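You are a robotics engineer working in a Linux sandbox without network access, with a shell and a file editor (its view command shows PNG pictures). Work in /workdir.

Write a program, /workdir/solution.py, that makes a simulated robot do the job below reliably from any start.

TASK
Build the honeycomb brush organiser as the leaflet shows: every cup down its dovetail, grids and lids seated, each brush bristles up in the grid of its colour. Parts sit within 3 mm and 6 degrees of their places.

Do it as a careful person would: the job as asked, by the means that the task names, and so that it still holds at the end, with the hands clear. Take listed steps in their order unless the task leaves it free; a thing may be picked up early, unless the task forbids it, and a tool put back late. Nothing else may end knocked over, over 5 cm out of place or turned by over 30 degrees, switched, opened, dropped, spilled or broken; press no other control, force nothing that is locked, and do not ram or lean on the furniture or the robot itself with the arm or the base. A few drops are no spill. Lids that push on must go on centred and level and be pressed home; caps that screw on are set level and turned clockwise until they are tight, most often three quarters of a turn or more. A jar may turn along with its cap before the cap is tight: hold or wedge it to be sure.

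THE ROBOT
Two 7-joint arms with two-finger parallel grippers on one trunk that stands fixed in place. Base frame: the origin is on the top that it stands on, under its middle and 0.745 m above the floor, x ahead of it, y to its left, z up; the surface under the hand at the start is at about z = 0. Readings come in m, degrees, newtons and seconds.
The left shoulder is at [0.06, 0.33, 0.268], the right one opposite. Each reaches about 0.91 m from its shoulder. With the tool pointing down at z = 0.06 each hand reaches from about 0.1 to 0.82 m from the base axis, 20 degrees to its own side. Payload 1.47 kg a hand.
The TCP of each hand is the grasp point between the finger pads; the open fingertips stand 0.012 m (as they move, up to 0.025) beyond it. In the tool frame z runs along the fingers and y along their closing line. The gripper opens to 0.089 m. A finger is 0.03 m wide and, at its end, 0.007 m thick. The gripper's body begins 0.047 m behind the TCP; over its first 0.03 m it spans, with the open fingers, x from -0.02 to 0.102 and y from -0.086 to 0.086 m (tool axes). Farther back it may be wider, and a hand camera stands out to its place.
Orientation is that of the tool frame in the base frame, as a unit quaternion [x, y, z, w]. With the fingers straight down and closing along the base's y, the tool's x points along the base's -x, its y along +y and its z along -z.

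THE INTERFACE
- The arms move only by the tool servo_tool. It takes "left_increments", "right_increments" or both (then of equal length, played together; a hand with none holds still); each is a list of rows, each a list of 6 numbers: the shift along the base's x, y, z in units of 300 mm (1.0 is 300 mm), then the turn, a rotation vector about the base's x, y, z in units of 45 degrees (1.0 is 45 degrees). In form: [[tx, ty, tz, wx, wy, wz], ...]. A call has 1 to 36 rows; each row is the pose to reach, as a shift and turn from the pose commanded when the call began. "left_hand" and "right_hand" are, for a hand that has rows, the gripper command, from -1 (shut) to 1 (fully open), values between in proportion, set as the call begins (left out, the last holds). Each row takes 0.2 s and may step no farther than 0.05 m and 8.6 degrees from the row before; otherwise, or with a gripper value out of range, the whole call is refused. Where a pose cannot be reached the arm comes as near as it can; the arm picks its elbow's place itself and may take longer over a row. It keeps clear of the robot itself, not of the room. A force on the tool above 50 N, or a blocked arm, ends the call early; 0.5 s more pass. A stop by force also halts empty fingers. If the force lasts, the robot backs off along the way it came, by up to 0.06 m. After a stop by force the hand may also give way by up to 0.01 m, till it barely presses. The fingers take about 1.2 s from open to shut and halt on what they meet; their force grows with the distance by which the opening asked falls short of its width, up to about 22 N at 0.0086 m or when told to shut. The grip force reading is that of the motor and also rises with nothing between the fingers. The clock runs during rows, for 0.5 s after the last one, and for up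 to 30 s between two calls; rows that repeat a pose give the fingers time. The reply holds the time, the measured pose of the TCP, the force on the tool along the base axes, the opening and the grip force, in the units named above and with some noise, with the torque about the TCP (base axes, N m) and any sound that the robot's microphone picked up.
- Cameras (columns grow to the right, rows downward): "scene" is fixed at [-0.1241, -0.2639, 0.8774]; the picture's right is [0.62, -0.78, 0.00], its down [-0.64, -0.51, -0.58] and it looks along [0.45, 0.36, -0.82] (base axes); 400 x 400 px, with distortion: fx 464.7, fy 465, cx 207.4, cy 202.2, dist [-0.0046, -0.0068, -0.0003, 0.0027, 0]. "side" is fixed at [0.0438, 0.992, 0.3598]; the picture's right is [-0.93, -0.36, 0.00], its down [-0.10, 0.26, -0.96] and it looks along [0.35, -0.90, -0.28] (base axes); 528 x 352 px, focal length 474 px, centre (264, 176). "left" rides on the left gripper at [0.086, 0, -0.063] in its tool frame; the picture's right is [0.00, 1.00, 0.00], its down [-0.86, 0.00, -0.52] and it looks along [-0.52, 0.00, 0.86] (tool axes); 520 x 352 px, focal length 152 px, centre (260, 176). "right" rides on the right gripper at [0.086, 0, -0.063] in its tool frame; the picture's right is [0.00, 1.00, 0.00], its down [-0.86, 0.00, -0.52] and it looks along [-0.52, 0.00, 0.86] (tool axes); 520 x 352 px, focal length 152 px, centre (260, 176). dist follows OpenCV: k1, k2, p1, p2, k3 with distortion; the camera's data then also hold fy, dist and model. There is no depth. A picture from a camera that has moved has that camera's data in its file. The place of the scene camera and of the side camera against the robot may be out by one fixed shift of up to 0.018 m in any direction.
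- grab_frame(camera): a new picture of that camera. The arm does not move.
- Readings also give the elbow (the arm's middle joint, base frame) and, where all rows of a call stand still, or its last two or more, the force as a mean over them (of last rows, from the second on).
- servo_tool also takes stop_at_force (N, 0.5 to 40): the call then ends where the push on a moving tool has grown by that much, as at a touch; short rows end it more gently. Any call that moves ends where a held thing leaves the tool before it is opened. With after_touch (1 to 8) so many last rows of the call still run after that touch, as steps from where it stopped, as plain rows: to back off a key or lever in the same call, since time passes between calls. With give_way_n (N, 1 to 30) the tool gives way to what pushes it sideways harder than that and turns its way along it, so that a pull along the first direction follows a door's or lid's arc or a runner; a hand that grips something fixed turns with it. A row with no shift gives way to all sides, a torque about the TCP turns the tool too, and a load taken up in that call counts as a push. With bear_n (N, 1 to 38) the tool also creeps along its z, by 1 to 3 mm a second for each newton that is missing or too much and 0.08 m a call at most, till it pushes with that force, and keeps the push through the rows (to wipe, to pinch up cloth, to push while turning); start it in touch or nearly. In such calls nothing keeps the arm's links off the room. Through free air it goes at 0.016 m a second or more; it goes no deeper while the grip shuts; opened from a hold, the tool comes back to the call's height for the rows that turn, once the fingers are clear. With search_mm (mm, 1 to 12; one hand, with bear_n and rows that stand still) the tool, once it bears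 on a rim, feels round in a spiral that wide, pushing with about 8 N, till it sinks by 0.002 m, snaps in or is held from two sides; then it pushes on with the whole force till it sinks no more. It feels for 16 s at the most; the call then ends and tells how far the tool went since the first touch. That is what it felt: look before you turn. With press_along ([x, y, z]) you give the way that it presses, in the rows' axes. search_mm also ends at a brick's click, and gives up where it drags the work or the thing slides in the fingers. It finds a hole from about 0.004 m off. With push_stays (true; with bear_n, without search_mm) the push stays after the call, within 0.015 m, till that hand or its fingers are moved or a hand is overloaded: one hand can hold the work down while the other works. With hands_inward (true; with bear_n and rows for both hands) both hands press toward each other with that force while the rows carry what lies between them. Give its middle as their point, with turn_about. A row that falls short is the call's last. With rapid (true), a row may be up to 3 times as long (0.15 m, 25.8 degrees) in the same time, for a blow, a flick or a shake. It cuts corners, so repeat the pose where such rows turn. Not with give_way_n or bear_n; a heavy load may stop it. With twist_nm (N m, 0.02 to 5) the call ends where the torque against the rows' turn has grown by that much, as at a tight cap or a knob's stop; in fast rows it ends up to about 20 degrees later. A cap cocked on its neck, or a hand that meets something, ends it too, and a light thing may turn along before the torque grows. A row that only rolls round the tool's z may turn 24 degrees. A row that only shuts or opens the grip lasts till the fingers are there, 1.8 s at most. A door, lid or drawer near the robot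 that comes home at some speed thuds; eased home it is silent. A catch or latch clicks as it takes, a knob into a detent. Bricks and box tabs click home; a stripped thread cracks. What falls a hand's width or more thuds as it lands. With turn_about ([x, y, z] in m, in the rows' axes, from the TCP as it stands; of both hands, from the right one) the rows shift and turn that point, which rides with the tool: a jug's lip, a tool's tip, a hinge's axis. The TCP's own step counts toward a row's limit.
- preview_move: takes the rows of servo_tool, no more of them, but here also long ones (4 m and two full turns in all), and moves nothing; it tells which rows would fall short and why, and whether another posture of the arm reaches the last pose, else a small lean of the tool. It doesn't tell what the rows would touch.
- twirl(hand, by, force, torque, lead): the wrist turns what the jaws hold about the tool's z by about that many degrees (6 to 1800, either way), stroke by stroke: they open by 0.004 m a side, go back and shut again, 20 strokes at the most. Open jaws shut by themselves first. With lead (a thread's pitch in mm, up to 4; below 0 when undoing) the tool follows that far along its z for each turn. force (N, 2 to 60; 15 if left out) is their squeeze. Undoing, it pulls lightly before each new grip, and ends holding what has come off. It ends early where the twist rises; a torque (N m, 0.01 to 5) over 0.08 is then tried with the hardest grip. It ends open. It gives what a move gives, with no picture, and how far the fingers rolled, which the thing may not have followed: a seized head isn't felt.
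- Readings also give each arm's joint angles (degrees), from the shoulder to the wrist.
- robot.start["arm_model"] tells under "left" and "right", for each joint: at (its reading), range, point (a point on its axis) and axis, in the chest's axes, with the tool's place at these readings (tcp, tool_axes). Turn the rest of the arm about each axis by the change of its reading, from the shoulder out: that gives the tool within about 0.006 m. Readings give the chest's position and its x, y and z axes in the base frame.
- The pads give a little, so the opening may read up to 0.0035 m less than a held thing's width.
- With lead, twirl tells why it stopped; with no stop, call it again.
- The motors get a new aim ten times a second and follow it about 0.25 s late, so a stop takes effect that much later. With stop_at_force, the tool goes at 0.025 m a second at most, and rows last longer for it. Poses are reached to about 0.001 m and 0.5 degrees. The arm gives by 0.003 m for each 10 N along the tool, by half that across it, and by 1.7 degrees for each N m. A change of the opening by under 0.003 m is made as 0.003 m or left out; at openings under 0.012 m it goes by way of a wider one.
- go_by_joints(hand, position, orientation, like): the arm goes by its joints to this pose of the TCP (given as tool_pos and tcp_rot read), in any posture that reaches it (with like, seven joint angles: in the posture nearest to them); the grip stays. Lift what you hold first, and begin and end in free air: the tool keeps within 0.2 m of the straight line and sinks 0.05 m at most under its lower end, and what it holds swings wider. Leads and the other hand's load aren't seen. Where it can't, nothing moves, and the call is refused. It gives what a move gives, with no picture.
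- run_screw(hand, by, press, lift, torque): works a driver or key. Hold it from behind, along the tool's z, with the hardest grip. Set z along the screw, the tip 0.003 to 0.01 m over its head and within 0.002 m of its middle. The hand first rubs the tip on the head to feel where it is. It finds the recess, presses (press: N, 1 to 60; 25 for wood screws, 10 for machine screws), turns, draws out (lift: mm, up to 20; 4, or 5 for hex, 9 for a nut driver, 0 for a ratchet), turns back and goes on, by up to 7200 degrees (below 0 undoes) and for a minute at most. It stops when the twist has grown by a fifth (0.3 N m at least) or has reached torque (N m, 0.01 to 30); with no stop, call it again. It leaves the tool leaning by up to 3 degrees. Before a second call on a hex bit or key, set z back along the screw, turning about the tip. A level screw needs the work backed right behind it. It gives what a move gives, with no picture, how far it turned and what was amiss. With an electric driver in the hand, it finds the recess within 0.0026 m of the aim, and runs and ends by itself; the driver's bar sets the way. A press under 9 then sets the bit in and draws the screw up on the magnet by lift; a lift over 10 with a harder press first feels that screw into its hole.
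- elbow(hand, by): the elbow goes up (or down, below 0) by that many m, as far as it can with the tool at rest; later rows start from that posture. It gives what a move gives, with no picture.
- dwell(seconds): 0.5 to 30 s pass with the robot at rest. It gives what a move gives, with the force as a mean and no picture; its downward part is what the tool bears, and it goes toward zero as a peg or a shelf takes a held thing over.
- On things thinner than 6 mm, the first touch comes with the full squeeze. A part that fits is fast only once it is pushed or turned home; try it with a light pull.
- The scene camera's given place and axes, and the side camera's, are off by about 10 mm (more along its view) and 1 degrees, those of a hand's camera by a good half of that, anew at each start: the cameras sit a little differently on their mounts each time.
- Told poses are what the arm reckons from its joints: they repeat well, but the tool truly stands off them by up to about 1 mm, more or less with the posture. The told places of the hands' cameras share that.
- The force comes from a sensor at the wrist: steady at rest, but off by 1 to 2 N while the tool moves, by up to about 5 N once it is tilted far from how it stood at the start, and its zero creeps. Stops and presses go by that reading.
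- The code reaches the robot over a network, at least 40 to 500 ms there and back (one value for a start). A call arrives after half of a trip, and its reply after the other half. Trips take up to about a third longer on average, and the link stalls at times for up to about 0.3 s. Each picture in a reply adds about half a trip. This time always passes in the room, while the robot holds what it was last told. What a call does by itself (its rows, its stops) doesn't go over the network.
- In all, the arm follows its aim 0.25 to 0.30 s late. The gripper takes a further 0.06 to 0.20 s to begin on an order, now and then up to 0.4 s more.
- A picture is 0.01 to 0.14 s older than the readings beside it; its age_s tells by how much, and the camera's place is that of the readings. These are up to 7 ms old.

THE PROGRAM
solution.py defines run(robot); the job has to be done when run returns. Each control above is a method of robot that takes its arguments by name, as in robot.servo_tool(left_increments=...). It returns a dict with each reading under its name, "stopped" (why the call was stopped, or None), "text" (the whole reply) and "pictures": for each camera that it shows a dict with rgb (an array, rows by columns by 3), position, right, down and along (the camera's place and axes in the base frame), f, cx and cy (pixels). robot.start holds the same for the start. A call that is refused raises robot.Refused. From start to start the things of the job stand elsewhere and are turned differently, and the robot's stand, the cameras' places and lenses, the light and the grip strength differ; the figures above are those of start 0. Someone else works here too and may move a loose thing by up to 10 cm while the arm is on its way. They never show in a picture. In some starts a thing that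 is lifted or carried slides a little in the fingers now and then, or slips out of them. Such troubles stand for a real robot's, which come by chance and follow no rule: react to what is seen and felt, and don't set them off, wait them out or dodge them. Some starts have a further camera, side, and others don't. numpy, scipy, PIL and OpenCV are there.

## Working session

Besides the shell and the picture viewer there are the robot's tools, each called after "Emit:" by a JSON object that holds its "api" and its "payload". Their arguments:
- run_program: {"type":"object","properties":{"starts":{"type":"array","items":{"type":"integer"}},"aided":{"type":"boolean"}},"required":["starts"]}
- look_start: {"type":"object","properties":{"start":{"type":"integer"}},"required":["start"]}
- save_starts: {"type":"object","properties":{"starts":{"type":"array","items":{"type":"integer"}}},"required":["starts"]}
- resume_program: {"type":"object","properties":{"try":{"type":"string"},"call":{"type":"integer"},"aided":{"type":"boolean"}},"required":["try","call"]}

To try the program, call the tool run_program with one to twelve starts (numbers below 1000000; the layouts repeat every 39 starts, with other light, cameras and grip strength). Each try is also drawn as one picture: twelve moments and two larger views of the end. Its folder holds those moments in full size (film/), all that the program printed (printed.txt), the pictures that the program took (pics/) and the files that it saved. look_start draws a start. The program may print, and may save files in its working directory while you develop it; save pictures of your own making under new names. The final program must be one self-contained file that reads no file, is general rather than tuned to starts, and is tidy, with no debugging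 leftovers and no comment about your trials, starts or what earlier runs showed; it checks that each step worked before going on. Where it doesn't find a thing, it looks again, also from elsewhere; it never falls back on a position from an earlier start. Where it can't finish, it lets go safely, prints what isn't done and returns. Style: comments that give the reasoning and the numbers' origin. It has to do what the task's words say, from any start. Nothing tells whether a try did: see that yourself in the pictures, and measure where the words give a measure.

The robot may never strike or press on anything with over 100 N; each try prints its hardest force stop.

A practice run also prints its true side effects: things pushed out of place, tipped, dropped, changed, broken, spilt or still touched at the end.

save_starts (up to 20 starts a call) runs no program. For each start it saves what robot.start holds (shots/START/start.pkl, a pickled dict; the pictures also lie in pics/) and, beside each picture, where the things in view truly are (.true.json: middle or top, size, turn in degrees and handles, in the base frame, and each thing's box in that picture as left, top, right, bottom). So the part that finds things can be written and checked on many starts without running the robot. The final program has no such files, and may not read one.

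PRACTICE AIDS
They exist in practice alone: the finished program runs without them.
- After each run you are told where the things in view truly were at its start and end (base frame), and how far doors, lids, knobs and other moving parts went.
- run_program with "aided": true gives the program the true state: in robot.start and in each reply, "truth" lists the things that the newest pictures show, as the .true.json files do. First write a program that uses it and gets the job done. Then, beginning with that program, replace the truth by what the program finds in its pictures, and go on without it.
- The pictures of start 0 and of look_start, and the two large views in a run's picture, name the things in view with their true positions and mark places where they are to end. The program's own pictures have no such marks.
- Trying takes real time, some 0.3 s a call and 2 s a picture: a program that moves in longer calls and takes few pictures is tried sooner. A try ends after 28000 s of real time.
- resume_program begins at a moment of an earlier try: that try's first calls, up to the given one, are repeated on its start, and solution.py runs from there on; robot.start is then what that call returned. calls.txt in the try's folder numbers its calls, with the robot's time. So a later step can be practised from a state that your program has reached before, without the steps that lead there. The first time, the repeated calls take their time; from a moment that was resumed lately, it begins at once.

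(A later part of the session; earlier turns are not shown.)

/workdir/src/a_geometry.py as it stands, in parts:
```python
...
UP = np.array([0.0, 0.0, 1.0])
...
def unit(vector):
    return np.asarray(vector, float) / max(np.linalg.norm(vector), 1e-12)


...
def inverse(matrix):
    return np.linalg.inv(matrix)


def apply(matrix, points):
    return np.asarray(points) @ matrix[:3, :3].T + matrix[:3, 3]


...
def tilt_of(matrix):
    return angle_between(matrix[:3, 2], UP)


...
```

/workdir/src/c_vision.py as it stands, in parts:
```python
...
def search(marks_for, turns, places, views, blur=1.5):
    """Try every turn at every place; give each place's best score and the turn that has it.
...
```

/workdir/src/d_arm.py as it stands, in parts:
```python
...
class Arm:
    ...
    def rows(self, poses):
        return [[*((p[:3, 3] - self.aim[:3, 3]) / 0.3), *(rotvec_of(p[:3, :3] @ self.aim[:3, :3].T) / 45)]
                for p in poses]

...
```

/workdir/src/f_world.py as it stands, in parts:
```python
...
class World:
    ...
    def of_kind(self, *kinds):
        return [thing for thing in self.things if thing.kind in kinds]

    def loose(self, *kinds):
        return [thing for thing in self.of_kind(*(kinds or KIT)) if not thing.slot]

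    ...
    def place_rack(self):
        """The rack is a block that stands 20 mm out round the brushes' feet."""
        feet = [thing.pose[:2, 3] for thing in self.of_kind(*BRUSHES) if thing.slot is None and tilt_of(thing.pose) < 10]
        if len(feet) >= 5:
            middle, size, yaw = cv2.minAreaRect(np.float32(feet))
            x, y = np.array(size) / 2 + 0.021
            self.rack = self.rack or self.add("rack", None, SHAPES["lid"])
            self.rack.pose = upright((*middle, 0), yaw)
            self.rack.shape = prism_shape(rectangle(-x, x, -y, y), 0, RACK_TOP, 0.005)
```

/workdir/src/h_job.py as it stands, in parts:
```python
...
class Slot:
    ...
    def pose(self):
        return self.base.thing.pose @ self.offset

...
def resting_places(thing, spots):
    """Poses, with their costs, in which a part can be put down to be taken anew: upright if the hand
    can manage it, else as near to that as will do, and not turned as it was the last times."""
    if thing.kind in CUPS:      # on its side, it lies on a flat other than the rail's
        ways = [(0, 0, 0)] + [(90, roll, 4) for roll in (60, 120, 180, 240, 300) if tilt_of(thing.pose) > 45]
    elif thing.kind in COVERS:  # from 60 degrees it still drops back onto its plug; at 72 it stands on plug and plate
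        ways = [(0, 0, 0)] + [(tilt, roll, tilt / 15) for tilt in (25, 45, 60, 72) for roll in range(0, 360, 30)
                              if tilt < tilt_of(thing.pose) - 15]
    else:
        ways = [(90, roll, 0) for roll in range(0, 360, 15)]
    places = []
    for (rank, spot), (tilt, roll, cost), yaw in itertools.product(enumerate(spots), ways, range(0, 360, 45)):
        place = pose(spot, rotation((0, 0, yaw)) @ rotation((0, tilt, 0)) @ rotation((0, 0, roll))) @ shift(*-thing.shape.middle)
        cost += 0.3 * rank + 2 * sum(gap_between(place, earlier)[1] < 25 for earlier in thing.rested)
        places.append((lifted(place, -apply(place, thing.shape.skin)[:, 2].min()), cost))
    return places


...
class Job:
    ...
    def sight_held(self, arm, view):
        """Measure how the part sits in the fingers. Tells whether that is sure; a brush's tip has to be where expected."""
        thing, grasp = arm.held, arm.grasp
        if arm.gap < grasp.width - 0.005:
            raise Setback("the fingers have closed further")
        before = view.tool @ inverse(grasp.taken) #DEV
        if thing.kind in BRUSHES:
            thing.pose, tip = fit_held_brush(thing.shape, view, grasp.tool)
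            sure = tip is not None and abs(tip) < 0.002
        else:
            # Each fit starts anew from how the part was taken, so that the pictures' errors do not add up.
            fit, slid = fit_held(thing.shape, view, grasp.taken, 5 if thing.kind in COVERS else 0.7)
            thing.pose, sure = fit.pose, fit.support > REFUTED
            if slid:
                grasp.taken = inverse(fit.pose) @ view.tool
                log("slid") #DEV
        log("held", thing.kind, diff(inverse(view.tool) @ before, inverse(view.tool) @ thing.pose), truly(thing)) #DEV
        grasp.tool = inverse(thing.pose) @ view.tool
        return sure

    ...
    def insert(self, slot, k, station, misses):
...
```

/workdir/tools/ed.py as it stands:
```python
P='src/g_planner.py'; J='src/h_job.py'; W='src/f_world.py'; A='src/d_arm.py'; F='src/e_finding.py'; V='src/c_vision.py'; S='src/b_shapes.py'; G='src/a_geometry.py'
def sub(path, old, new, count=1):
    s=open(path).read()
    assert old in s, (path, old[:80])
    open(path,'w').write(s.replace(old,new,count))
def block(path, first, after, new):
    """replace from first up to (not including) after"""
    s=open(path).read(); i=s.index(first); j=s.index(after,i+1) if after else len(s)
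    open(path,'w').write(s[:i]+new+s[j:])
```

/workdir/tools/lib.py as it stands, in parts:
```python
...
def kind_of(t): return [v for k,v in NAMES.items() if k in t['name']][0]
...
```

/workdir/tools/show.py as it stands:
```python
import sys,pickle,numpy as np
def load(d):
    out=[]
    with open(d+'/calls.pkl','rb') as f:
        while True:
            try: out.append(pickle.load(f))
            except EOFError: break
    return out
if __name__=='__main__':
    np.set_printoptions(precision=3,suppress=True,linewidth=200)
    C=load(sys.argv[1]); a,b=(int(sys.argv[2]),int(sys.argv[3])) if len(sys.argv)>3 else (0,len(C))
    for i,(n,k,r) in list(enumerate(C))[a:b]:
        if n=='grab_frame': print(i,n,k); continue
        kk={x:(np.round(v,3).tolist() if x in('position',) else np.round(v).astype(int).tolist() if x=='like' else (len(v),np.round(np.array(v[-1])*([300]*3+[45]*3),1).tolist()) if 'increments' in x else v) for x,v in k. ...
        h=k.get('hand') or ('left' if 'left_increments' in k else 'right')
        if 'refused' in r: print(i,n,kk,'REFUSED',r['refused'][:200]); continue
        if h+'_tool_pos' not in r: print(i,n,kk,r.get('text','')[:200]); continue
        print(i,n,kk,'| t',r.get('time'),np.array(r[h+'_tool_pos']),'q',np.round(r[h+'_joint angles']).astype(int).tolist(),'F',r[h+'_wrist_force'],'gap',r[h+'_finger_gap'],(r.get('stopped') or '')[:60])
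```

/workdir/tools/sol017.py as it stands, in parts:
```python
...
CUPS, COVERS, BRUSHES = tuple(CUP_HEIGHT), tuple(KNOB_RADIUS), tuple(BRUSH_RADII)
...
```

View /workdir/v/a.png

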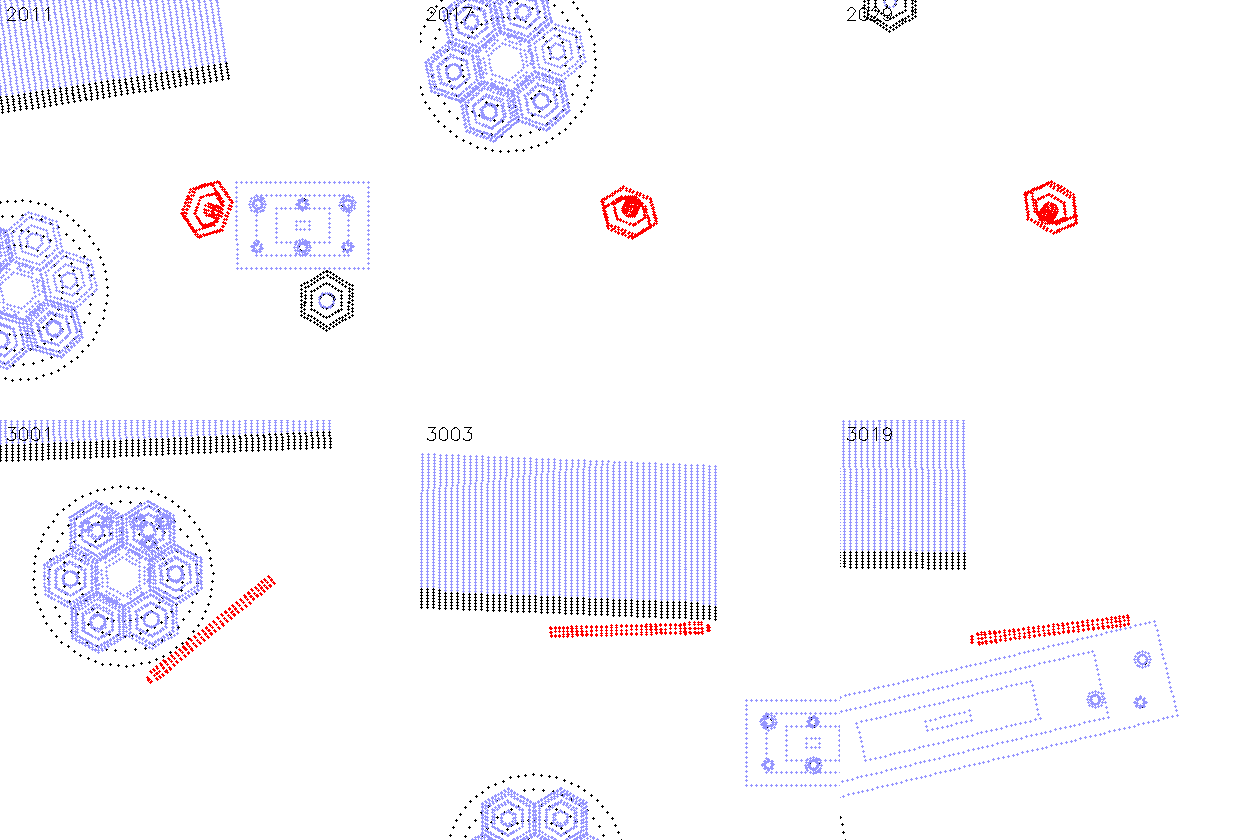

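```bash
cd /workdir && ./py - <<'EOF'
from ed import *
sub(J,'''    elif thing.kind in COVERS:  # from 60 degrees it still drops back onto its plug; at 72 it stands on plug and plate
        ways = [(0, 0, 0)] + [(tilt, roll, tilt / 15) for tilt in (25, 45, 60, 72) for roll in range(0, 360, 30)
                              if tilt < tilt_of(thing.pose) - 15]
''','''    elif thing.kind in COVERS:  # from 60 degrees it drops back onto its plug; at 72 it stands on edge, at 141 on its knob
        ways = [(0, 0, 0)] + [(tilt, roll, tilt / 15) for tilt in (25, 45, 60, 72, 141) for roll in range(0, 360, 30)
                              if tilt < tilt_of(thing.pose) + 5]
''')
sub(J,'''        before = view.tool @ inverse(grasp.taken) #DEV
''','''        if thing.kind in BRUSHES and not grasp.firm:     # held square on, it lies along the picture's edge
            return False
        before = view.tool @ inverse(grasp.taken) #DEV
''')
sub(W,'''        feet = [thing.pose[:2, 3] for thing in self.of_kind(*BRUSHES) if thing.slot is None and tilt_of(thing.pose) < 10]
''','''        feet = [thing.pose[:2, 3] for thing in self.loose(*BRUSHES)
                if tilt_of(thing.pose) < 10 and np.linalg.norm((thing.pose - self.stand.pose)[:2, 3]) > 0.09]
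''')
EOF
for s in 32 9; do echo == $s; awk '/PICK.*brush/{p=1} p' runs/022_start$s/printed.txt | grep -E "PICK|sight|base|held|seated|entry" | cut -c1-150 | sed -e 's/station.*//' | head -64; done
```

```text
== 32
652 PICK black brush (0.356 -0.063 0.008 y1 t1) left grasp (-0.019 0.000 0.130 y180 t35) cost 0.0 0.0 0.1  to (0.455 0.229 0.015 y77 t0)
664 sight black brush 0.64 37 like 1.00 d(-0.1 0.3 0.5|0.1 0.5 -0.0)
666 sight black brush 0.64 40 like 1.00 d(0.6 0.3 0.7|0.4 0.2 -0.0)
675 held black brush d(-0.0 0.6 -0.0|0.1 -0.0 -0.1) TRUE(3.0 -0.1 0.3 t2/0.1)
675 base 0.57 71 d(0.9 -0.3 0.0|0.0 0.0 0.2) TRUE(-2.2 1.1 0.9 t0/0.0)
677 held black brush d(0.3 0.2 -0.3|0.5 0.2 -0.3) TRUE(2.1 0.5 0.1 t2/0.6)
679 held black brush d(0.3 0.4 -0.2|0.4 0.2 -0.3) TRUE(2.6 -0.6 0.4 t2/0.1)
679 base 0.56 67 d(-1.0 -0.7 -0.0|-0.0 -0.0 0.0) TRUE(-2.4 0.0 1.1 t0/0.0)
683 entry [ 0. -0.  0.] d(-0.3 -0.0 0.5|0.1 -0.4 -0.2) [ 0.5 -0.5  0.2]
696 seated? black brush 0.58 25 d(0.6 -0.0 -0.9|-0.4 1.8 -0.1) home 0.53 d(2.0 -0.3 -0.0|0.3 0.4 0.0)
696 PICK purple brush (0.360 -0.108 0.009 y0 t0) left grasp (-0.020 0.000 0.138 y180 t32) cost 0.7 0.0 0.5  to (0.458 0.198 0.015 y17 t0)
703 sight purple brush 0.62 37 like 1.00 d(-0.3 -0.3 0.0|0.0 0.1 0.0)
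705 sight purple brush 0.64 39 like 1.00 d(-0.3 0.5 -0.0|0.3 0.1 -0.0)
714 held purple brush d(0.9 1.2 -0.6|-0.1 0.5 0.1) TRUE(0.5 0.2 1.5 t0/0.8)
714 base 0.59 73 d(-1.4 -0.9 -0.0|0.0 0.0 -0.2) TRUE(-1.7 -0.8 0.5 t0/0.0)
717 held purple brush d(0.9 1.1 -0.6|-0.0 0.5 0.0) TRUE(0.4 0.1 1.8 t0/0.2)
717 base 0.55 75 d(-0.0 0.8 0.0|-0.0 -0.0 0.8) TRUE(-1.9 -0.7 0.6 t0/0.0)
719 held purple brush d(0.9 1.0 -0.6|0.2 0.5 -0.1) TRUE(0.8 0.4 1.4 t0/0.3)
719 base 0.52 75 d(-0.3 -1.1 -0.0|-0.0 0.0 -0.3) TRUE(-1.6 -0.6 0.4 t0/0.0)
722 entry [-0. -0.  0.] d(0.0 -0.1 -0.1|-0.4 -0.0 -0.2) [ 0.8 -0.4 -0.8]
734 seated? purple brush 0.73 25 d(0.5 -0.6 1.5|-0.2 1.2 0.4) home 0.71 d(2.3 -0.0 0.0|0.0 0.4 -0.0)
734 PICK purple brush (0.400 -0.060 0.007 y0 t0) left grasp (-0.018 -0.005 0.130 y-165 t35) cost 0.0 0.2 0.0  to (0.456 0.175 0.015 y77 t0)
738 sight purple brush 0.69 36 like 1.00 d(0.2 -0.1 0.2|-0.3 0.2 0.0)
740 sight purple brush 0.71 39 like 1.00 d(0.5 -0.3 0.5|-0.1 0.2 0.0)
749 held purple brush d(1.4 1.5 -1.0|-0.2 0.8 0.2) TRUE(1.7 0.9 0.7 t1/0.6)
749 base 0.56 68 d(1.7 -0.4 -0.0|0.0 0.0 -0.1) TRUE(-0.6 0.9 -0.2 t0/0.0)
751 held purple brush d(1.4 1.1 -1.0|0.1 0.8 -0.1) TRUE(1.4 0.4 0.3 t1/0.7)
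751 base 0.52 68 d(-0.7 -0.8 0.0|0.0 0.0 0.2) TRUE(-1.2 0.2 0.3 t0/0.0)
753 entry [ 0. -0.  0.] d(0.2 -0.1 -0.1|0.0 0.2 0.4) [ 0.5 -0.6  0.5]
765 seated? purple brush 0.64 25 d(0.1 -0.5 -0.6|0.4 2.0 0.5) home 0.53 d(0.7 -2.1 -0.0|0.2 0.3 -0.0)
765 PICK black brush (0.403 -0.103 0.008 y-1 t1) left grasp (0.009 0.016 0.130 y60 t35) cost 0.0 0.0 0.0  to (0.454 0.251 0.015 y33 t0)
770 sight black brush 0.62 36 like 1.00 d(0.7 0.0 0.1|-0.5 -0.8 -0.0)
772 sight black brush 0.53 40 like 1.00 d(0.1 0.3 0.3|0.2 0.1 0.0)
784 held black brush d(-2.3 2.4 1.6|-0.6 -1.3 0.4) TRUE(-0.0 -0.0 0.7 t1/1.2)
784 base 0.59 68 d(0.5 -1.1 0.0|0.0 0.0 -0.4) TRUE(-0.7 0.5 -0.1 t0/0.0)
786 held black brush d(-2.3 1.8 1.6|-0.1 -1.3 0.1) TRUE(0.3 -0.1 0.7 t1/1.2)
787 held black brush d(-1.9 1.6 1.3|0.1 -1.1 -0.0) TRUE(-0.2 -0.5 -0.1 t1/1.0)
790 held black brush d(-1.9 1.5 1.3|0.2 -1.1 -0.1) TRUE(-0.2 -0.4 0.5 t1/0.4)
790 base 0.51 63 d(0.3 0.0 -0.0|-0.0 -0.0 -0.1) TRUE(-0.7 0.2 -0.1 t0/0.0)
794 entry [-0.  0.  0.] d(-0.7 -0.3 0.2|-0.3 -0.0 0.3) [ 0.   0.  -0.9]
807 seated? black brush 0.52 27 d(-0.7 -0.2 -0.2|-0.4 -0.9 0.3) home 0.51 d(-1.8 0.1 -0.0|-0.1 0.1 -0.0)
807 PICK purple brush (0.406 -0.150 0.008 y0 t0) left grasp (0.009 0.016 0.130 y60 t35) cost 0.0 0.0 0.4  to (0.437 0.187 0.015 y122 t0)
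814 sight purple brush 0.60 38 like 1.00 d(-0.5 0.6 -0.1|0.1 0.4 0.0)
816 sight purple brush 0.69 39 like 1.00 d(0.2 -0.7 0.6|-0.2 -0.6 0.0)
830 held purple brush d(-0.0 1.0 0.0|-0.0 -0.0 0.0) TRUE(2.0 -0.2 2.2 t1/0.2)
830 base 0.54 62 d(-1.0 0.9 0.0|-0.0 -0.0 -0.2) TRUE(-2.6 -0.5 1.2 t0/0.0)
832 held purple brush d(-0.0 0.9 -0.0|0.2 -0.0 -0.1) TRUE(1.8 0.2 1.8 t1/0.2)
833 held purple brush d(-0.0 0.8 -0.0|0.2 -0.0 -0.2) TRUE(2.1 0.6 1.8 t1/0.3)
834 held purple brush d(-0.0 0.8 -0.0|0.3 -0.0 -0.2) TRUE(2.7 0.3 1.2 t1/0.4)
836 held purple brush d(1.0 0.9 -0.7|0.2 0.6 -0.1) TRUE(2.1 0.5 2.0 t1/1.0)
840 held purple brush d(1.0 1.7 -0.7|-0.1 0.6 0.1) TRUE(1.2 -0.2 2.2 t1/0.6)
840 base 0.54 57 d(-0.4 0.5 0.0|-0.0 -0.0 -0.5) TRUE(-2.7 -0.1 1.3 t0/0.0)
841 entry [-0. -0.  0.] d(-0.1 -0.2 0.1|-0.2 -0.1 0.1) [ 0.6 -0.7 -1.1]
853 seated? purple brush 0.58 26 d(-0.3 -0.3 1.3|1.4 0.8 -0.2) home 0.52 d(0.4 -0.6 0.0|0.6 0.2 -0.0)
853 PICK black brush (0.362 -0.152 0.008 y-1 t1) left grasp (-0.016 0.009 0.130 y150 t35) cost 0.0 0.0 0.7  to (0.435 0.237 0.015 y32 t0)
858 sight black brush 0.61 37 like 1.00 d(-0.0 -0.2 0.1|0.2 0.2 0.0)
860 sight black brush 0.59 39 like 1.00 d(-0.1 -1.0 -0.0|-0.3 0.2 0.0)
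870 held black brush d(0.5 0.9 -0.4|-0.1 0.3 0.0) TRUE(2.3 0.3 1.0 t1/0.5)
870 base 0.60 62 d(-1.9 1.4 0.0|0.0 -0.0 0.1) TRUE(-1.3 0.3 0.3 t0/0.0)
872 held black brush d(0.5 1.6 -0.4|-0.1 0.3 0.1) TRUE(2.0 -0.3 0.2 t1/0.2)
872 base 0.55 55 d(-1.0 0.2 0.0|-0.0 -0.0 -0.1) TRUE(-1.5 0.1 0.5 t0/0.0)
876 entry [-0. -0.  0.] d(-0.5 -0.1 -1.0|-0.0 -0.2 0.4) [ 0.8 -0.4 -1.1]
889 seated? black brush 0.49 26 d(1.0 -1.4 1.5|-1.7 -0.6 -0.5) home 0.49 d(0.2 0.1 0.0|-0.2 0.1 0.0)
906 seated? purple brush 0.57 120 d(0.2 -2.1 1.3|-0.4 0.1 -0.0) home 0.54 d(0.1 -1.0 0.0|0.6 -0.0 0.0)
== 9
674 PICK black brush (0.365 -0.066 0.008 y0 t0) left grasp (-0.019 0.000 0.130 y180 t35) cost 0.0 0.0 0.6  to (0.252 0.202 0.015 y40 t0)
686 sight black brush 0.86 36 like 1.00 d(-0.4 -0.0 0.1|-0.2 0.3 0.0)
688 sight black brush 0.87 39 like 1.00 d(-0.2 -0.2 0.2|-0.0 -0.0 0.0)
697 held black brush d(0.5 1.1 -0.4|-0.2 0.3 0.1) TRUE(1.1 -0.1 -1.3 t0/0.6)
697 base 0.75 68 d(-1.6 -0.7 -0.0|0.0 -0.0 -0.0) TRUE(-1.6 0.0 0.5 t0/0.0)
698 held black brush d(0.5 1.0 -0.4|-0.0 0.3 0.0) TRUE(1.0 -0.4 -1.0 t0/0.5)
698 base 0.70 66 d(-0.4 -0.0 0.0|-0.0 -0.0 0.1) TRUE(-1.9 0.0 0.7 t0/0.0)
700 entry [-0. -0.  0.] d(0.0 -0.1 -0.2|-0.0 -0.3 0.0) [0.3 0.6 0.1]
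713 seated? black brush 0.71 26 d(0.7 -1.0 1.3|-0.9 0.8 -0.3) home 0.67 d(2.0 -0.2 0.0|-0.5 0.1 0.0)
713 PICK purple brush (0.365 -0.111 0.008 y1 t0) left grasp (-0.019 0.000 0.130 y180 t35) cost 0.0 0.0 0.7  to (0.233 0.153 0.015 y10 t0)
717 sight purple brush 0.86 36 like 1.00 d(-0.5 0.0 0.1|-0.0 0.1 0.0)
719 sight purple brush 0.86 39 like 1.00 d(-0.6 -0.3 0.0|-0.3 -0.0 -0.0)
729 held purple brush d(0.3 1.8 -0.2|-0.4 0.2 0.3) TRUE(0.7 -0.1 -0.6 t0/0.4)
729 base 0.72 67 d(-0.2 -0.3 -0.0|-0.0 0.0 -0.0) TRUE(-0.1 0.0 -0.6 t0/0.0)
732 held purple brush d(0.3 1.5 -0.2|-0.2 0.2 0.1) TRUE(0.8 0.1 -0.5 t0/0.3)
732 base 0.69 64 d(-0.5 0.0 -0.0|0.0 -0.0 -0.0) TRUE(-0.5 -0.3 -0.3 t0/0.0)
734 entry [-0. -0.  0.] d(0.0 -0.1 0.0|-0.3 -0.1 -0.1) [ 0.4  0.1 -0.2]
747 seated? purple brush 0.76 26 d(-0.3 -1.7 1.3|-0.4 0.6 0.1) home 0.72 d(2.0 -1.0 0.0|0.0 0.2 -0.0)
747 PICK black brush (0.366 -0.156 0.009 y-13 t0) left grasp (-0.019 0.000 0.130 y180 t35) cost 0.0 0.0 0.0  to (0.265 0.184 0.015 y130 t0)
754 sight black brush 0.75 36 like 1.00 d(-0.6 0.2 -0.2|-0.2 0.0 -0.0)
756 sight black brush 0.77 39 like 1.00 d(-0.1 0.2 -0.2|0.1 -0.2 0.0)
765 held black brush d(1.6 0.6 -1.1|0.0 0.9 -0.0) TRUE(1.4 0.1 0.2 t1/1.0)
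765 base 0.73 64 d(1.5 -0.7 -0.0|-0.0 0.0 0.2) TRUE(-0.7 -0.4 -0.1 t0/0.0)
767 held black brush d(1.6 0.5 -1.1|0.1 0.9 -0.1) TRUE(1.1 0.3 -0.2 t1/1.0)
770 held black brush d(1.6 0.4 -1.1|0.3 0.9 -0.2) TRUE(1.1 -0.3 0.3 t1/0.5)
770 base 0.66 62 d(-0.2 0.4 -0.0|-0.0 -0.0 0.0) TRUE(-0.4 -0.3 -0.3 t0/0.0)
773 entry [ 0. -0.  0.] d(0.3 -0.1 -0.2|-0.2 -0.1 0.4) [ 0.2  0.2 -0.3]
786 seated? black brush 0.67 26 d(-0.1 -0.7 1.1|-2.0 -0.0 0.4) home 0.62 d(0.3 1.9 0.0|-0.1 -0.4 0.0)
786 PICK purple brush (0.407 -0.066 0.008 y0 t0) left grasp (0.009 0.016 0.130 y60 t35) cost 0.0 0.0 0.5  to (0.255 0.156 0.015 y-65 t0)
790 sight purple brush 0.79 36 like 1.00 d(0.4 0.0 0.2|0.2 -0.4 -0.0)
792 sight purple brush 0.78 39 like 1.00 d(0.7 -0.0 0.1|-0.1 -0.1 -0.0)
801 held purple brush d(1.2 0.8 -0.9|-0.2 0.7 0.1) TRUE(1.3 -0.0 -1.4 t0/0.8)
801 base 0.74 64 d(0.4 -0.6 -0.0|-0.0 -0.0 -0.4) TRUE(0.4 -0.6 -0.9 t0/0.0)
804 held purple brush d(1.2 0.3 -0.9|0.1 0.7 -0.1) TRUE(1.9 -0.0 -1.0 t1/0.8)
804 base 0.76 63 d(-0.0 0.2 -0.0|0.0 -0.0 0.3) TRUE(0.4 -0.4 -0.9 t0/0.0)
808 entry [ 0. -0.  0.] d(0.1 -0.7 -0.2|0.1 0.5 0.2) [ 0.3 -0.3 -0.5]
821 seated? purple brush 0.71 26 d(-0.2 -0.3 0.8|-0.5 0.6 0.2) home 0.72 d(-0.1 -0.0 0.0|-0.2 -0.1 -0.0)
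821 PICK purple brush (0.408 -0.156 0.008 y-3 t0) left grasp (-0.013 -0.013 0.130 y-135 t35) cost 0.0 0.0 0.6  to (0.247 0.135 0.015 y55 t0)
825 sight purple brush 0.82 35 like 0.43 d(-0.5 -0.2 0.3|-0.3 0.3 -0.0)
827 sight purple brush 0.83 38 like 1.00 d(-0.5 -0.4 -0.0|0.1 0.0 -0.0)
837 held purple brush d(1.0 1.0 -0.7|-0.1 0.6 0.1) TRUE(0.3 0.1 -1.0 t0/0.6)
837 base 0.68 59 d(-0.8 0.5 0.0|0.0 0.0 0.8) TRUE(-0.2 0.4 -0.5 t0/0.0)
839 held purple brush d(1.0 0.9 -0.7|-0.0 0.6 0.0) TRUE(1.1 -0.2 -0.7 t1/0.3)
839 base 0.64 58 d(0.0 -0.5 -0.0|-0.0 0.0 -0.2) TRUE(-0.6 0.3 -0.2 t0/0.0)
843 entry [ 0. -0.  0.] d(0.1 0.2 0.2|0.0 0.2 -0.1) [-0.1  0.1 -0.1]
855 seated? purple brush 0.65 25 d(0.4 0.0 1.2|-0.9 -0.3 -0.1) home 0.56 d(0.4 2.0 0.0|-0.2 -0.1 0.0)
855 PICK black brush (0.408 -0.112 0.009 y-20 t0) left grasp (0.005 0.018 0.130 y75 t35) cost 0.0 0.0 0.3  to (0.274 0.205 0.015 y-34 t0)
860 sight black brush 0.81 35 like 1.00 d(0.5 0.3 -0.2|-0.2 -0.0 0.0)
862 sight black brush 0.87 38 like 1.00 d(-0.1 0.6 -0.2|-0.0 0.3 -0.0)
871 held black brush d(-0.0 1.2 -0.0|-0.1 0.0 0.1) TRUE(1.5 -0.3 0.1 t1/0.2)
871 base 0.74 59 d(-1.1 0.7 0.0|0.0 0.0 -0.4) TRUE(0.2 -0.3 -0.7 t0/0.0)
872 held black brush d(1.7 1.0 -1.2|-0.0 1.0 0.0) TRUE(0.5 -0.2 0.4 t1/1.2)
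873 held black brush d(1.9 1.0 -1.4|0.0 1.1 0.0) TRUE(0.8 0.2 0.3 t1/1.2)
877 held black brush d(1.9 0.9 -1.4|0.1 1.1 -0.1) TRUE(1.3 -0.1 0.4 t0/0.1)
877 base 0.70 59 d(-0.1 -0.0 0.0|-0.0 -0.0 0.2) TRUE(0.2 -0.2 -0.8 t0/0.0)
878 entry [0. 0. 0.] d(0.3 -0.2 0.1|0.1 -0.0 -0.2) [ 0.5 -0.4 -0.2]
891 seated? black brush 0.69 25 d(1.4 -0.4 1.8|0.1 -0.8 -0.2) home 0.64 d(-0.6 -2.0 0.0|-0.1 -0.1 -0.0)
908 seated? purple brush 0.40 81 d(1.7 1.0 1.3|-1.0 3.2 -0.5) home 0.62 d(-0.3 2.2 0.0|-0.8 -1.3 0.0)
908 seated? purple brush 0.63 104 d(1.2 0.2 1.0|-1.2 1.2 -0.6) home 0.60 d(1.7 0.4 0.0|-0.6 0.6 -0.0)
908 seated? purple brush 0.67 100 d(0.6 1.3 0.8|-0.1 -0.6 0.0) home 0.65 d(0.1 0.8 0.0|-0.4 -0.1 0.0)
908 seated? black brush 0.45 82 d(1.3 -1.3 0.1|0.4 1.5 -0.1) home 0.61 d(-0.9 -0.2 0.0|-0.1 -1.2 -0.0)
908 seated? black brush 0.71 87 d(0.3 -1.1 1.2|-0.8 -1.4 -0.0) home 0.66 d(-0.3 -0.3 0.0|-0.0 -0.6 -0.0)
908 seated? black brush 0.71 91 d(0.8 0.9 1.2|0.8 -1.4 0.2) home 0.64 d(0.0 0.3 0.0|-0.0 -0.4 0.0)
908 seated? purple grid 0.68 288 d(-0.5 0.5 -0.9|1.2 0.3 0.4) home 0.67 d(-0.3 0.5 -0.0|0.0 -0.0 -0.1)
```

```bash
cd /workdir && cat > /tmp/t16.py <<'EOF'
import re,glob,numpy as np,sys
c,s=np.cos(np.radians(35)),np.sin(np.radians(35))
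allr=[]
for d in sorted(glob.glob('/workdir/runs/02[12]_start*')):
    held=base=None; rows=[]
    for l in open(d+'/printed.txt'):
        m=re.search(r'held \w+ brush.*TRUE\((\S+) (\S+) (\S+) t',l)
        if m: held=np.array([float(x) for x in m.groups()])
        m=re.search(r'base .*TRUE\((\S+) (\S+) (\S+) t',l)
        if m: base=np.array([float(x) for x in m.groups()])
        if ' entry ' in l and held is not None:
            rows.append((held[0]*c-held[2]*s,base[0]*c-base[2]*s,held[1],base[1])); held=None
    if rows:
        r=np.array(rows); allr+=rows
        print(d[-11:],'held',r[:,0].round(1),'base',r[:,1].round(1),'sum',(r[:,0]-r[:,1]).round(1),'lat',(r[:,2]-r[:,3]).round(1))
r=np.array(allr); print(r.mean(0),r.std(0),(r[:,0]-r[:,1]).std())
EOF
./py /tmp/t16.py; for s in 9 22 16 32 33 21; do ./py tools/tilts.py runs/022_start$s | tail -1; done; cat tools/tilts.py
```

```text
  587 887 servo (232 154 96 t2) (247 137 96 t0) (255 157 96 t2) (249 201 96 t2) (265 185 96 t1) (272 205 96 t0)
  549 861 servo (398 184 96 t1) (396 237 96 t0) (415 227 96 t2) (415 249 96 t1) (417 174 96 t0) (416 196 96 t1)
  607 881 servo (279 260 96 t2) (294 277 96 t0) (296 209 96 t1) (301 256 96 t1) (311 227 96 t1) (319 205 96 t0)
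  584 886 servo (437 185 96 t1) (434 238 96 t0) (455 229 96 t6) (452 251 96 t0) (457 175 96 t5) (456 197 96 t0)
  522 816 servo (304 225 96 t2) (316 173 96 t0) (325 218 96 t0) (321 239 96 t0) (332 188 96 t0) (337 166 96 t0)
  549 869 servo (318 233 96 t0) (321 181 96 t0) (340 171 96 t0) (339 194 96 t1) (338 223 96 t1) (338 244 96 t0)
from lib import *
# true tilt of built brushes over time
for d in sys.argv[1:]:
    C=load(d); last=None; print(d)
    for i,(n,k,r) in enumerate(C):
        tr=r.get('truth')
        if not tr: continue
        st=[t for t in tr if 'stand' in t['name']]
        b=sorted([(round(t['centre'][0]*1000),round(t['centre'][1]*1000),round(t['centre'][2]*1000),t['tilt']) for t in tr if kind_of(t) in BRUSHES and t['centre'][1]>.03 and t['centre'][2]<.11],key=lambda b:(b[0]//8,b[1]))
        if b and b!=last: print('  %d %.0f %s'%(i,r.get('time',0),n[:5]),' '.join('(%d %d %d t%d)'%x for x in b)); last=bTraceback (most recent call last):
  File "/tmp/t16.py", line 12, in <module>
    rows.append((held[0]*c-held[2]*s,base[0]*c-base[2]*s,held[1],base[1])); held=None
                                     ~~~~^^^
TypeError: 'NoneType' object is not subscriptable
```

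```bash
cd /workdir && sed -i 's/and held is not None:/and held is not None and base is not None:/' /tmp/t16.py && ./py /tmp/t16.py
```

```text
022_start16 held [-1.8  0.5 -1.1 -2.2 -1.5  0.6] base [-0.2 -0.2  0.8 -0.8  0.2  1. ] sum [-1.6  0.6 -2.  -1.4 -1.8 -0.4] lat [0.3 0.4 0.4 0.8 0.5 0.1]
022_start21 held [ 0.2 -0.1 -1.3  0.6  0.1 -0.5] base [-0.2  0.2 -0.2  0.3 -0.7  0.8] sum [ 0.3 -0.3 -1.   0.3  0.8 -1.3] lat [ 0.5  0.1 -0.3 -0.7 -0.1  0.4]
022_start22 held [-0.2  2.   0.1  0.2 -1.1  0.5] base [-1.3 -0.5 -2.  -0.5  0.1  0.7] sum [ 1.1  2.5  2.1  0.7 -1.2 -0.2] lat [ 1.1  0.1  0.   0.2  0.3 -0.1]
022_start25 held [0.4 1. ] base [-1.9 -1.6] sum [2.3 2.6] lat [-0.4  0. ]
022_start32 held [ 1.9 -0.1  1.  -0.5 -0.3  1.5] base [-2.6 -1.5 -1.2 -0.5 -3.  -1.5] sum [4.5 1.4 2.1 0.1 2.7 3. ] lat [-0.6  1.   0.2 -0.6 -0.1 -0.4]
022_start33 held [-0.3  0.2 -1.9 -0.6 -1.1 -0.7] base [-0.5  0.1 -0.  -0.4 -0.5  0.3] sum [ 0.2  0.1 -1.9 -0.2 -0.6 -1. ] lat [-0.5  1.   0.7 -0.1  0.   0.7]
/022_start4 held [-0.4 -0.8] base [-0.9  0.3] sum [ 0.5 -1.2] lat [0.  0.4]
/022_start9 held [1.4 0.9 0.7 2.1 1.3 0.8] base [-2.  -0.2 -0.2  0.8 -0.4  0.6] sum [3.4 1.2 0.9 1.3 1.7 0.2] lat [-0.4  0.4  0.   0.4 -0.5  0.1]
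[ 0.0385549  -0.46996511 -0.05       -0.1825    ] [1.05968418 0.95342007 0.41472883 0.44547026] 1.5722251659189583
```

```bash
cd /workdir && ./py tools/tilts.py runs/022_start32 | head -30; ./py tools/seq.py runs/022_start32 751 766 purple 2>/dev/null | cut -c1-260 | head -20; cat tools/seq.py
```

```text
runs/022_start32
  446 690 servo (456 227 97 t4)
  447 691 servo (456 227 96 t4)
  448 693 servo (455 229 96 t6)
  471 728 servo (455 229 96 t6) (456 198 97 t0)
  472 730 servo (455 229 96 t6) (456 197 96 t0)
  493 759 servo (455 229 96 t6) (458 174 97 t3) (457 197 96 t0)
  494 761 servo (455 229 96 t6) (458 174 96 t3) (457 196 96 t1)
  495 762 servo (455 229 96 t6) (458 175 96 t5) (457 197 96 t1)
  523 801 servo (454 229 96 t6) (452 251 98 t0) (458 175 96 t5) (456 197 96 t0)
  524 803 servo (454 229 96 t6) (452 251 96 t0) (458 175 96 t5) (456 197 96 t0)
  525 804 servo (454 229 96 t6) (453 251 96 t0) (458 175 96 t5) (456 197 96 t0)
  558 847 servo (436 185 96 t2) (455 197 96 t1) (454 229 96 t6) (453 251 96 t0) (456 174 96 t5)
  559 848 servo (436 185 96 t1) (454 229 96 t6) (453 251 96 t0) (456 175 96 t5) (456 197 96 t0)
  560 850 servo (437 185 96 t1) (454 229 96 t6) (453 251 96 t0) (457 175 96 t5) (456 197 96 t0)
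  582 883 servo (437 185 96 t1) (432 237 97 t2) (453 228 96 t6) (451 251 96 t1) (457 175 96 t5) (456 197 96 t0)
  583 884 servo (437 185 96 t1) (432 237 96 t1) (453 228 96 t6) (451 251 96 t1) (457 175 96 t5) (456 197 96 t0)
  584 886 servo (437 185 96 t1) (434 238 96 t0) (455 229 96 t6) (452 251 96 t0) (457 175 96 t5) (456 197 96 t0)
491 752.7 servo l [459.7 154.9 242.1] y93.9 l35.9 F [ 0.5 -0.6  0.5] g10.0 stop=5   purp[450, 186, 109] y-87 t0 purp[458, 173, 192] y-9 t1 purp[456, 197, 96] y-69 t0
492 755.4 servo l [459.9 154.8 226.8] y94.2 l35.8 F [ 0.5 -0.5  0.5] g10.0 stop=3   purp[458, 173, 177] y-9 t1
493 759.3 servo l [459.5 155.2 146.7] y94.2 l35.9 F [0.4 0.6 0.9] g10.0 stop=5   purp[451, 185, 109] y-87 t0 purp[458, 174, 97] y-9 t3 purp[457, 197, 96] y-69 t0
494 760.8 servo l [459.9 155.1 145.7] y94.5 l35.9 F [-0.1  0.4  1.3] g10.0 stop=2.5 STOP  purp[451, 185, 109] y-87 t1 purp[458, 174, 96] y-9 t3 purp[457, 196, 96] y-69 t1
495 761.9 servo l [459.9 154.9 145.7] y94.5 l35.9 F [ 0.5 -0.5  0.4] g15.9 left=-0.64   purp[451, 186, 109] y-87 t0 purp[458, 175, 96] y-7 t5 purp[457, 197, 96] y-69 t1
496 763.6 servo l [461.  131.  177.9] y94.2 l35.9 F [ 0.4 -0.5  0.4] g15.9   
497 765.1 servo l [461.  131.3 230.2] y94.2 l35.9 F [ 0.4 -0.5  0.5] g15.9   
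from lib import *
d=sys.argv[1]; t0,t1=map(float,sys.argv[2:4]); pats=sys.argv[4].split(',') if len(sys.argv)>4 else []; C=load(d); now=0; last={}
for i,(n,k,r) in enumerate(C):
    now=r.get('time',now)
    if not t0<=now<=t1: continue
    h=k.get('hand') or k.get('camera') or ('left' if 'left_increments' in k else 'right')
    if 'refused' in r: print(i,n,'REFUSED'); continue
    if h+'_tool_pos' not in r: continue
    o={a:b for a,b in k.items() if a in('stop_at_force','give_way_n','left_hand','right_hand')}
    T=pose(r[h+'_tool_pos'],Rotation.from_quat(r[h+'_tcp_rot']).as_matrix())
    s=''
    for t in r.get('truth') or ():
        if any(p in t['name'] for p in pats) and np.linalg.norm((np.array(t['centre'])-T[:3,3])[:2])<.13:
            e='%s%s y%d t%d'%(t['name'][:4],(np.array(t['centre'])*1000).round().astype(int).tolist(),t['yaw'],t['tilt'])
            if e not in last: s+=' '+e
            last[e]=1
    print(i,'%.1f'%now,n[:5],h[0],(T[:3,3]*1000).round(1),'y%.1f l%.1f'%(yaw_of(T),lean_of(T)),'F',np.round(r[h+'_wrist_force'],1),'g%.1f'%(1000*r[h+'_finger_gap']),' '.join('%s=%.2g'%(a[:4],b) for a,b in o.items()),'STOP' if r.get('stopped') else '',s)
```

```bash
cd /workdir && cat > /tmp/t17.py <<'EOF'
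import sys; sys.path.insert(0,'/workdir/tools')
from lib import *
for s in (32,9,22,16,33,21):
    C=load('runs/022_start%d'%s); print(s)
    for i,(n,k,r) in enumerate(C):
        if n=='servo_tool' and k.get('stop_at_force')==2.5:
            h='left' if 'left_increments' in k else 'right'
            T=pose(r[h+'_tool_pos'],Rotation.from_quat(r[h+'_tcp_rot']).as_matrix()); a=unit(T[:3,0]*(1,1,0)); b=np.cross(UP,a)
            F=lambda j:np.array(C[j][2][h+'_wrist_force']); M=lambda j:np.array(C[j][2][h+'_wrist_torque'])
            base=i-3
            def tl(j):
                t=[t for t in C[j][2]['truth'] if kind_of(t) in BRUSHES]; p=T[:3,3]-a*.019
                return min(t,key=lambda t:np.linalg.norm((np.array(t['centre'])-p)[:2]))['tilt']
            print('  ',' | '.join('%5.1f %5.1f %5.1f m%6.3f t%d'%((F(j)-F(base))@a,(F(j)-F(base))@b,(F(j)-F(base))[2],(M(j)-M(base))@b,tl(j)) for j in (i-2,i-1,i,i+1)))
EOF
./py /tmp/t17.py
```

```text
32
     0.2   0.1   0.1 m 0.020 t2 |  -0.2  -0.1   0.3 m 0.011 t4 |  -0.5  -0.2   0.6 m 0.022 t4 |  -0.1  -0.1   0.1 m-0.000 t6
    -0.1   0.4   0.0 m-0.013 t0 |  -0.0   0.3   0.0 m 0.003 t0 |  -0.2   0.5   0.7 m 0.006 t0 |   0.1   0.4   0.4 m-0.010 t0
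    -0.1   0.0   0.0 m-0.021 t1 |  -1.2  -0.0   0.4 m 0.089 t3 |  -1.0  -0.6   0.8 m 0.072 t3 |  -0.1   0.0  -0.1 m-0.000 t5
     0.1   0.5   0.1 m 0.002 t0 |   0.0   0.2   0.1 m-0.018 t0 |   0.0   0.4   0.5 m 0.032 t0 |   0.0   0.3   0.0 m 0.002 t0
    -0.1   0.0   0.0 m-0.001 t2 |  -0.2  -0.3   1.1 m-0.010 t2 |  -0.5  -0.4   0.8 m 0.009 t1 |  -0.3  -0.1   0.3 m-0.041 t1
     0.2  -0.2   0.2 m 0.032 t1 |  -0.2   0.1   0.2 m 0.002 t2 |  -0.2   0.0   0.6 m 0.051 t1 |   0.1  -0.0   0.3 m 0.000 t0
9
     0.3   0.1   0.1 m 0.033 t1 |   0.7   0.2   0.0 m 0.083 t1 |   0.5  -0.0   0.4 m 0.069 t1 |   0.5   0.1   0.0 m 0.078 t0
     0.1  -0.1  -0.1 m 0.028 t0 |   0.4  -0.2   0.4 m-0.010 t0 |   0.3  -0.5   0.5 m 0.008 t0 |   0.2  -0.0   0.5 m-0.010 t0
     0.0  -0.1   0.1 m-0.006 t0 |   0.1  -0.1  -0.1 m 0.015 t0 |  -0.1   0.1   0.6 m 0.035 t0 |   0.1  -0.2   0.2 m 0.009 t0
    -0.2  -0.0   0.0 m-0.021 t1 |   0.1   0.0   0.0 m 0.019 t1 |  -0.0   0.2   0.8 m 0.009 t1 |  -0.1  -0.1   0.2 m-0.020 t2
     0.1   0.3   0.1 m-0.005 t1 |  -0.0   0.4  -0.2 m 0.019 t1 |   0.3   0.3   0.3 m 0.031 t1 |   0.2   0.3   0.0 m 0.027 t0
    -0.1   0.1  -0.3 m 0.019 t0 |   0.0  -0.1  -0.1 m-0.029 t0 |  -0.1  -0.1   0.5 m-0.037 t0 |   0.0   0.0  -0.2 m 0.019 t0
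22
     0.3   0.2   0.1 m 0.030 t1 |  -0.3  -0.2   0.1 m-0.060 t1 |  -0.1   0.2   0.3 m-0.010 t1 |  -0.1   0.2  -0.1 m 0.000 t0
     0.1  -0.1   0.5 m-0.005 t2 |  -0.7  -0.3   0.6 m 0.019 t2 |  -0.4  -0.1   0.8 m 0.039 t2 |   0.0  -0.1   0.2 m 0.017 t2
    -0.3  -0.7  -0.1 m-0.036 t1 |  -0.3  -0.3  -0.2 m 0.000 t1 |  -0.4  -0.6   0.7 m-0.030 t1 |  -0.1  -0.4   0.2 m-0.038 t0
    -0.0  -0.7   0.2 m-0.021 t1 |  -0.6   0.2   0.2 m-0.090 t1 |  -0.7  -0.2   0.6 m-0.050 t1 |  -0.6  -0.1   0.1 m-0.070 t0
     0.0   0.0   0.1 m-0.049 t1 |  -0.1   0.4  -0.4 m 0.031 t1 |  -0.5  -0.3   0.1 m 0.040 t1 |  -0.2  -0.2  -0.3 m 0.019 t1
     0.0   0.3   0.1 m-0.010 t1 |  -0.1   0.2   0.6 m-0.088 t1 |  -0.1   0.2   0.9 m-0.052 t1 |  -0.2   0.4   0.5 m-0.064 t1
16
     0.3  -0.1   0.2 m 0.027 t1 |   0.3   0.0   0.2 m-0.004 t1 |   0.5  -0.2   0.5 m 0.018 t1 |   0.4   0.2   0.4 m 0.014 t3
    -0.2  -0.1  -0.2 m-0.021 t1 |  -0.2  -0.1  -0.1 m-0.021 t1 |  -0.4  -0.0   0.4 m-0.050 t1 |  -0.3   0.0   0.0 m-0.035 t0
    -0.2   0.1   0.1 m-0.041 t0 |  -0.1   0.0   0.1 m-0.044 t0 |  -0.3   0.2   0.7 m-0.009 t0 |  -0.3   0.1   0.3 m-0.051 t0
     0.1  -0.2   0.1 m-0.009 t1 |  -0.1  -0.2   0.1 m-0.016 t1 |  -0.2  -0.3   0.7 m-0.022 t1 |  -0.0  -0.3   0.2 m-0.016 t1
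     0.3   0.1   0.1 m-0.026 t0 |   0.0   0.3   0.1 m-0.040 t1 |   0.5   0.2   0.5 m 0.024 t1 |   0.2   0.2   0.2 m 0.023 t1
    -0.0   0.2   0.1 m-0.014 t0 |  -0.2   0.1   0.2 m-0.059 t0 |   0.1   0.1   0.5 m 0.018 t0 |  -0.2   0.3   0.1 m-0.016 t0
33
     0.1   0.2  -0.1 m 0.033 t0 |   0.1   0.2   0.2 m 0.000 t0 |   0.2   0.1   0.6 m 0.019 t0 |   0.2   0.2   0.1 m 0.053 t0
    -0.1  -0.0  -0.1 m-0.021 t1 |  -0.4   0.2   0.3 m-0.071 t1 |  -0.2   0.3   0.1 m-0.002 t1 |  -0.4   0.1   0.2 m-0.050 t0
     0.2  -0.1   0.0 m 0.031 t0 |   0.1  -0.0   0.1 m 0.013 t0 |   0.1   0.0   0.6 m 0.045 t0 |   0.2   0.0   0.1 m 0.045 t0
     0.0  -0.1   0.0 m-0.012 t1 |   0.2  -0.1   0.1 m 0.008 t0 |   0.2  -0.1   0.6 m 0.022 t0 |   0.2  -0.1   0.4 m 0.001 t0
    -0.1  -0.2  -0.2 m 0.000 t1 |  -0.2  -0.5  -0.1 m-0.036 t1 |  -0.2  -0.4   0.6 m 0.008 t1 |  -0.3  -0.0   0.1 m-0.036 t0
    -0.2  -0.1   0.0 m-0.028 t0 |   0.2  -0.2  -0.2 m 0.000 t0 |   0.2  -0.2   0.4 m 0.022 t0 |   0.1  -0.2   0.2 m 0.004 t0
21
    -0.0  -0.1  -0.2 m 0.020 t1 |  -0.3  -0.4   0.2 m-0.010 t1 |  -0.4  -0.3   0.5 m 0.010 t1 |  -0.2  -0.2   0.0 m-0.001 t0
     0.1   0.1  -0.1 m 0.008 t1 |   0.2   0.1   0.1 m 0.029 t1 |   0.3   0.1   0.3 m 0.029 t1 |   0.2   0.2   0.2 m 0.029 t0
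     0.2   0.0   0.0 m 0.020 t0 |  -0.1  -0.0   0.0 m-0.030 t0 |   0.0  -0.3   0.4 m 0.000 t0 |   0.0  -0.1   0.1 m 0.010 t0
    -0.2   0.1   0.2 m-0.034 t0 |   0.1   0.3   0.1 m 0.004 t0 |  -0.3   0.2   0.4 m-0.025 t0 |  -0.2   0.1   0.1 m-0.020 t0
     0.0   0.0   0.2 m-0.017 t1 |  -0.2  -0.3   0.2 m 0.004 t1 |  -0.6  -0.6   1.1 m 0.043 t1 |   0.2  -0.1   0.4 m 0.000 t0
     0.4  -0.0   0.2 m-0.040 t1 |   0.5  -0.1   0.2 m 0.009 t1 |   0.0   0.1   0.4 m 0.008 t1 |   0.0   0.0   0.1 m 0.009 t0
```

```bash
cd /workdir && cat > /tmp/t18.py <<'EOF'
import sys; sys.path.insert(0,'/workdir/tools')
from lib import *
# along-sight errors (true - estimate) of the brush before / after sights, and of the grid before each aim
R=[]
for s in (32,9,22,16,33,21):
    C=load('runs/022_start%d'%s); print(s)
    snaps=[(i,k['camera'],r) for i,(n,k,r) in enumerate(C) if 'snap' in r]
    for q,(i,h,r) in enumerate(snaps):
        sn=r['snap']
        if sn['held'] in BRUSHES and not snaps[q-1][2]['snap']['held']:
            kind=sn['held']; r1,r2=snaps[q-2][2],snaps[q-1][2]
            T=pose(r2[h+'_tool_pos'],Rotation.from_quat(r2[h+'_tcp_rot']).as_matrix()); a=unit(T[:3,0]*(1,1,0)); p=T[:3,3]-a*.04
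            t=min([t for t in r2['truth'] if kind_of(t)==kind],key=lambda t:np.linalg.norm((t['centre']-p)[:2]))
            def err(rr):
                P=min([P for k,P,b in rr['snap']['things'] if k==kind],key=lambda P:np.linalg.norm((P[:3,3]-t['centre'])[:2]))
                return 1000*(t['centre']-apply(P,UP*.08))@a, 1000*(t['centre']-apply(P,UP*.08))[2]
            j=[j for j in range(snaps[q-1][0],i) if C[j][1].get(h+'_hand')==-1][0]; rr=C[j][2]
            T2=pose(rr[h+'_tool_pos'],Rotation.from_quat(rr[h+'_tcp_rot']).as_matrix()); P=T2@inverse(sn['taken'])
            tg=[tt for tt in rr.get('truth',[]) if kind_of(tt)==kind]; tg=min(tg,key=lambda tt:np.linalg.norm(np.array(tt['centre'])-t['centre']))
            e=(*err(r1),*err(r2),1000*(t['centre']-apply(P,UP*.08))@a,1000*(t['centre']-apply(P,UP*.08))[2],1000*(np.array(tg['centre'])-t['centre'])@a); R.append(e)
            print('   survey %.1f z%.1f  sight1 %.1f z%.1f  taken %.1f z%.1f moved by grip %.1f'%e,'t',t['tilt'],tg['tilt'])
R=np.array(R); print(R.mean(0),R.std(0))
EOF
./py /tmp/t18.py
```

```text
32Traceback (most recent call last):
  File "/tmp/t18.py", line 12, in <module>
    T=pose(r2[h+'_tool_pos'],Rotation.from_quat(r2[h+'_tcp_rot']).as_matrix()); a=unit(T[:3,0]*(1,1,0)); p=T[:3,3]-a*.04
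           ~~^^^^^^^^^^^^^^^
KeyError: 'left_tool_pos'
```

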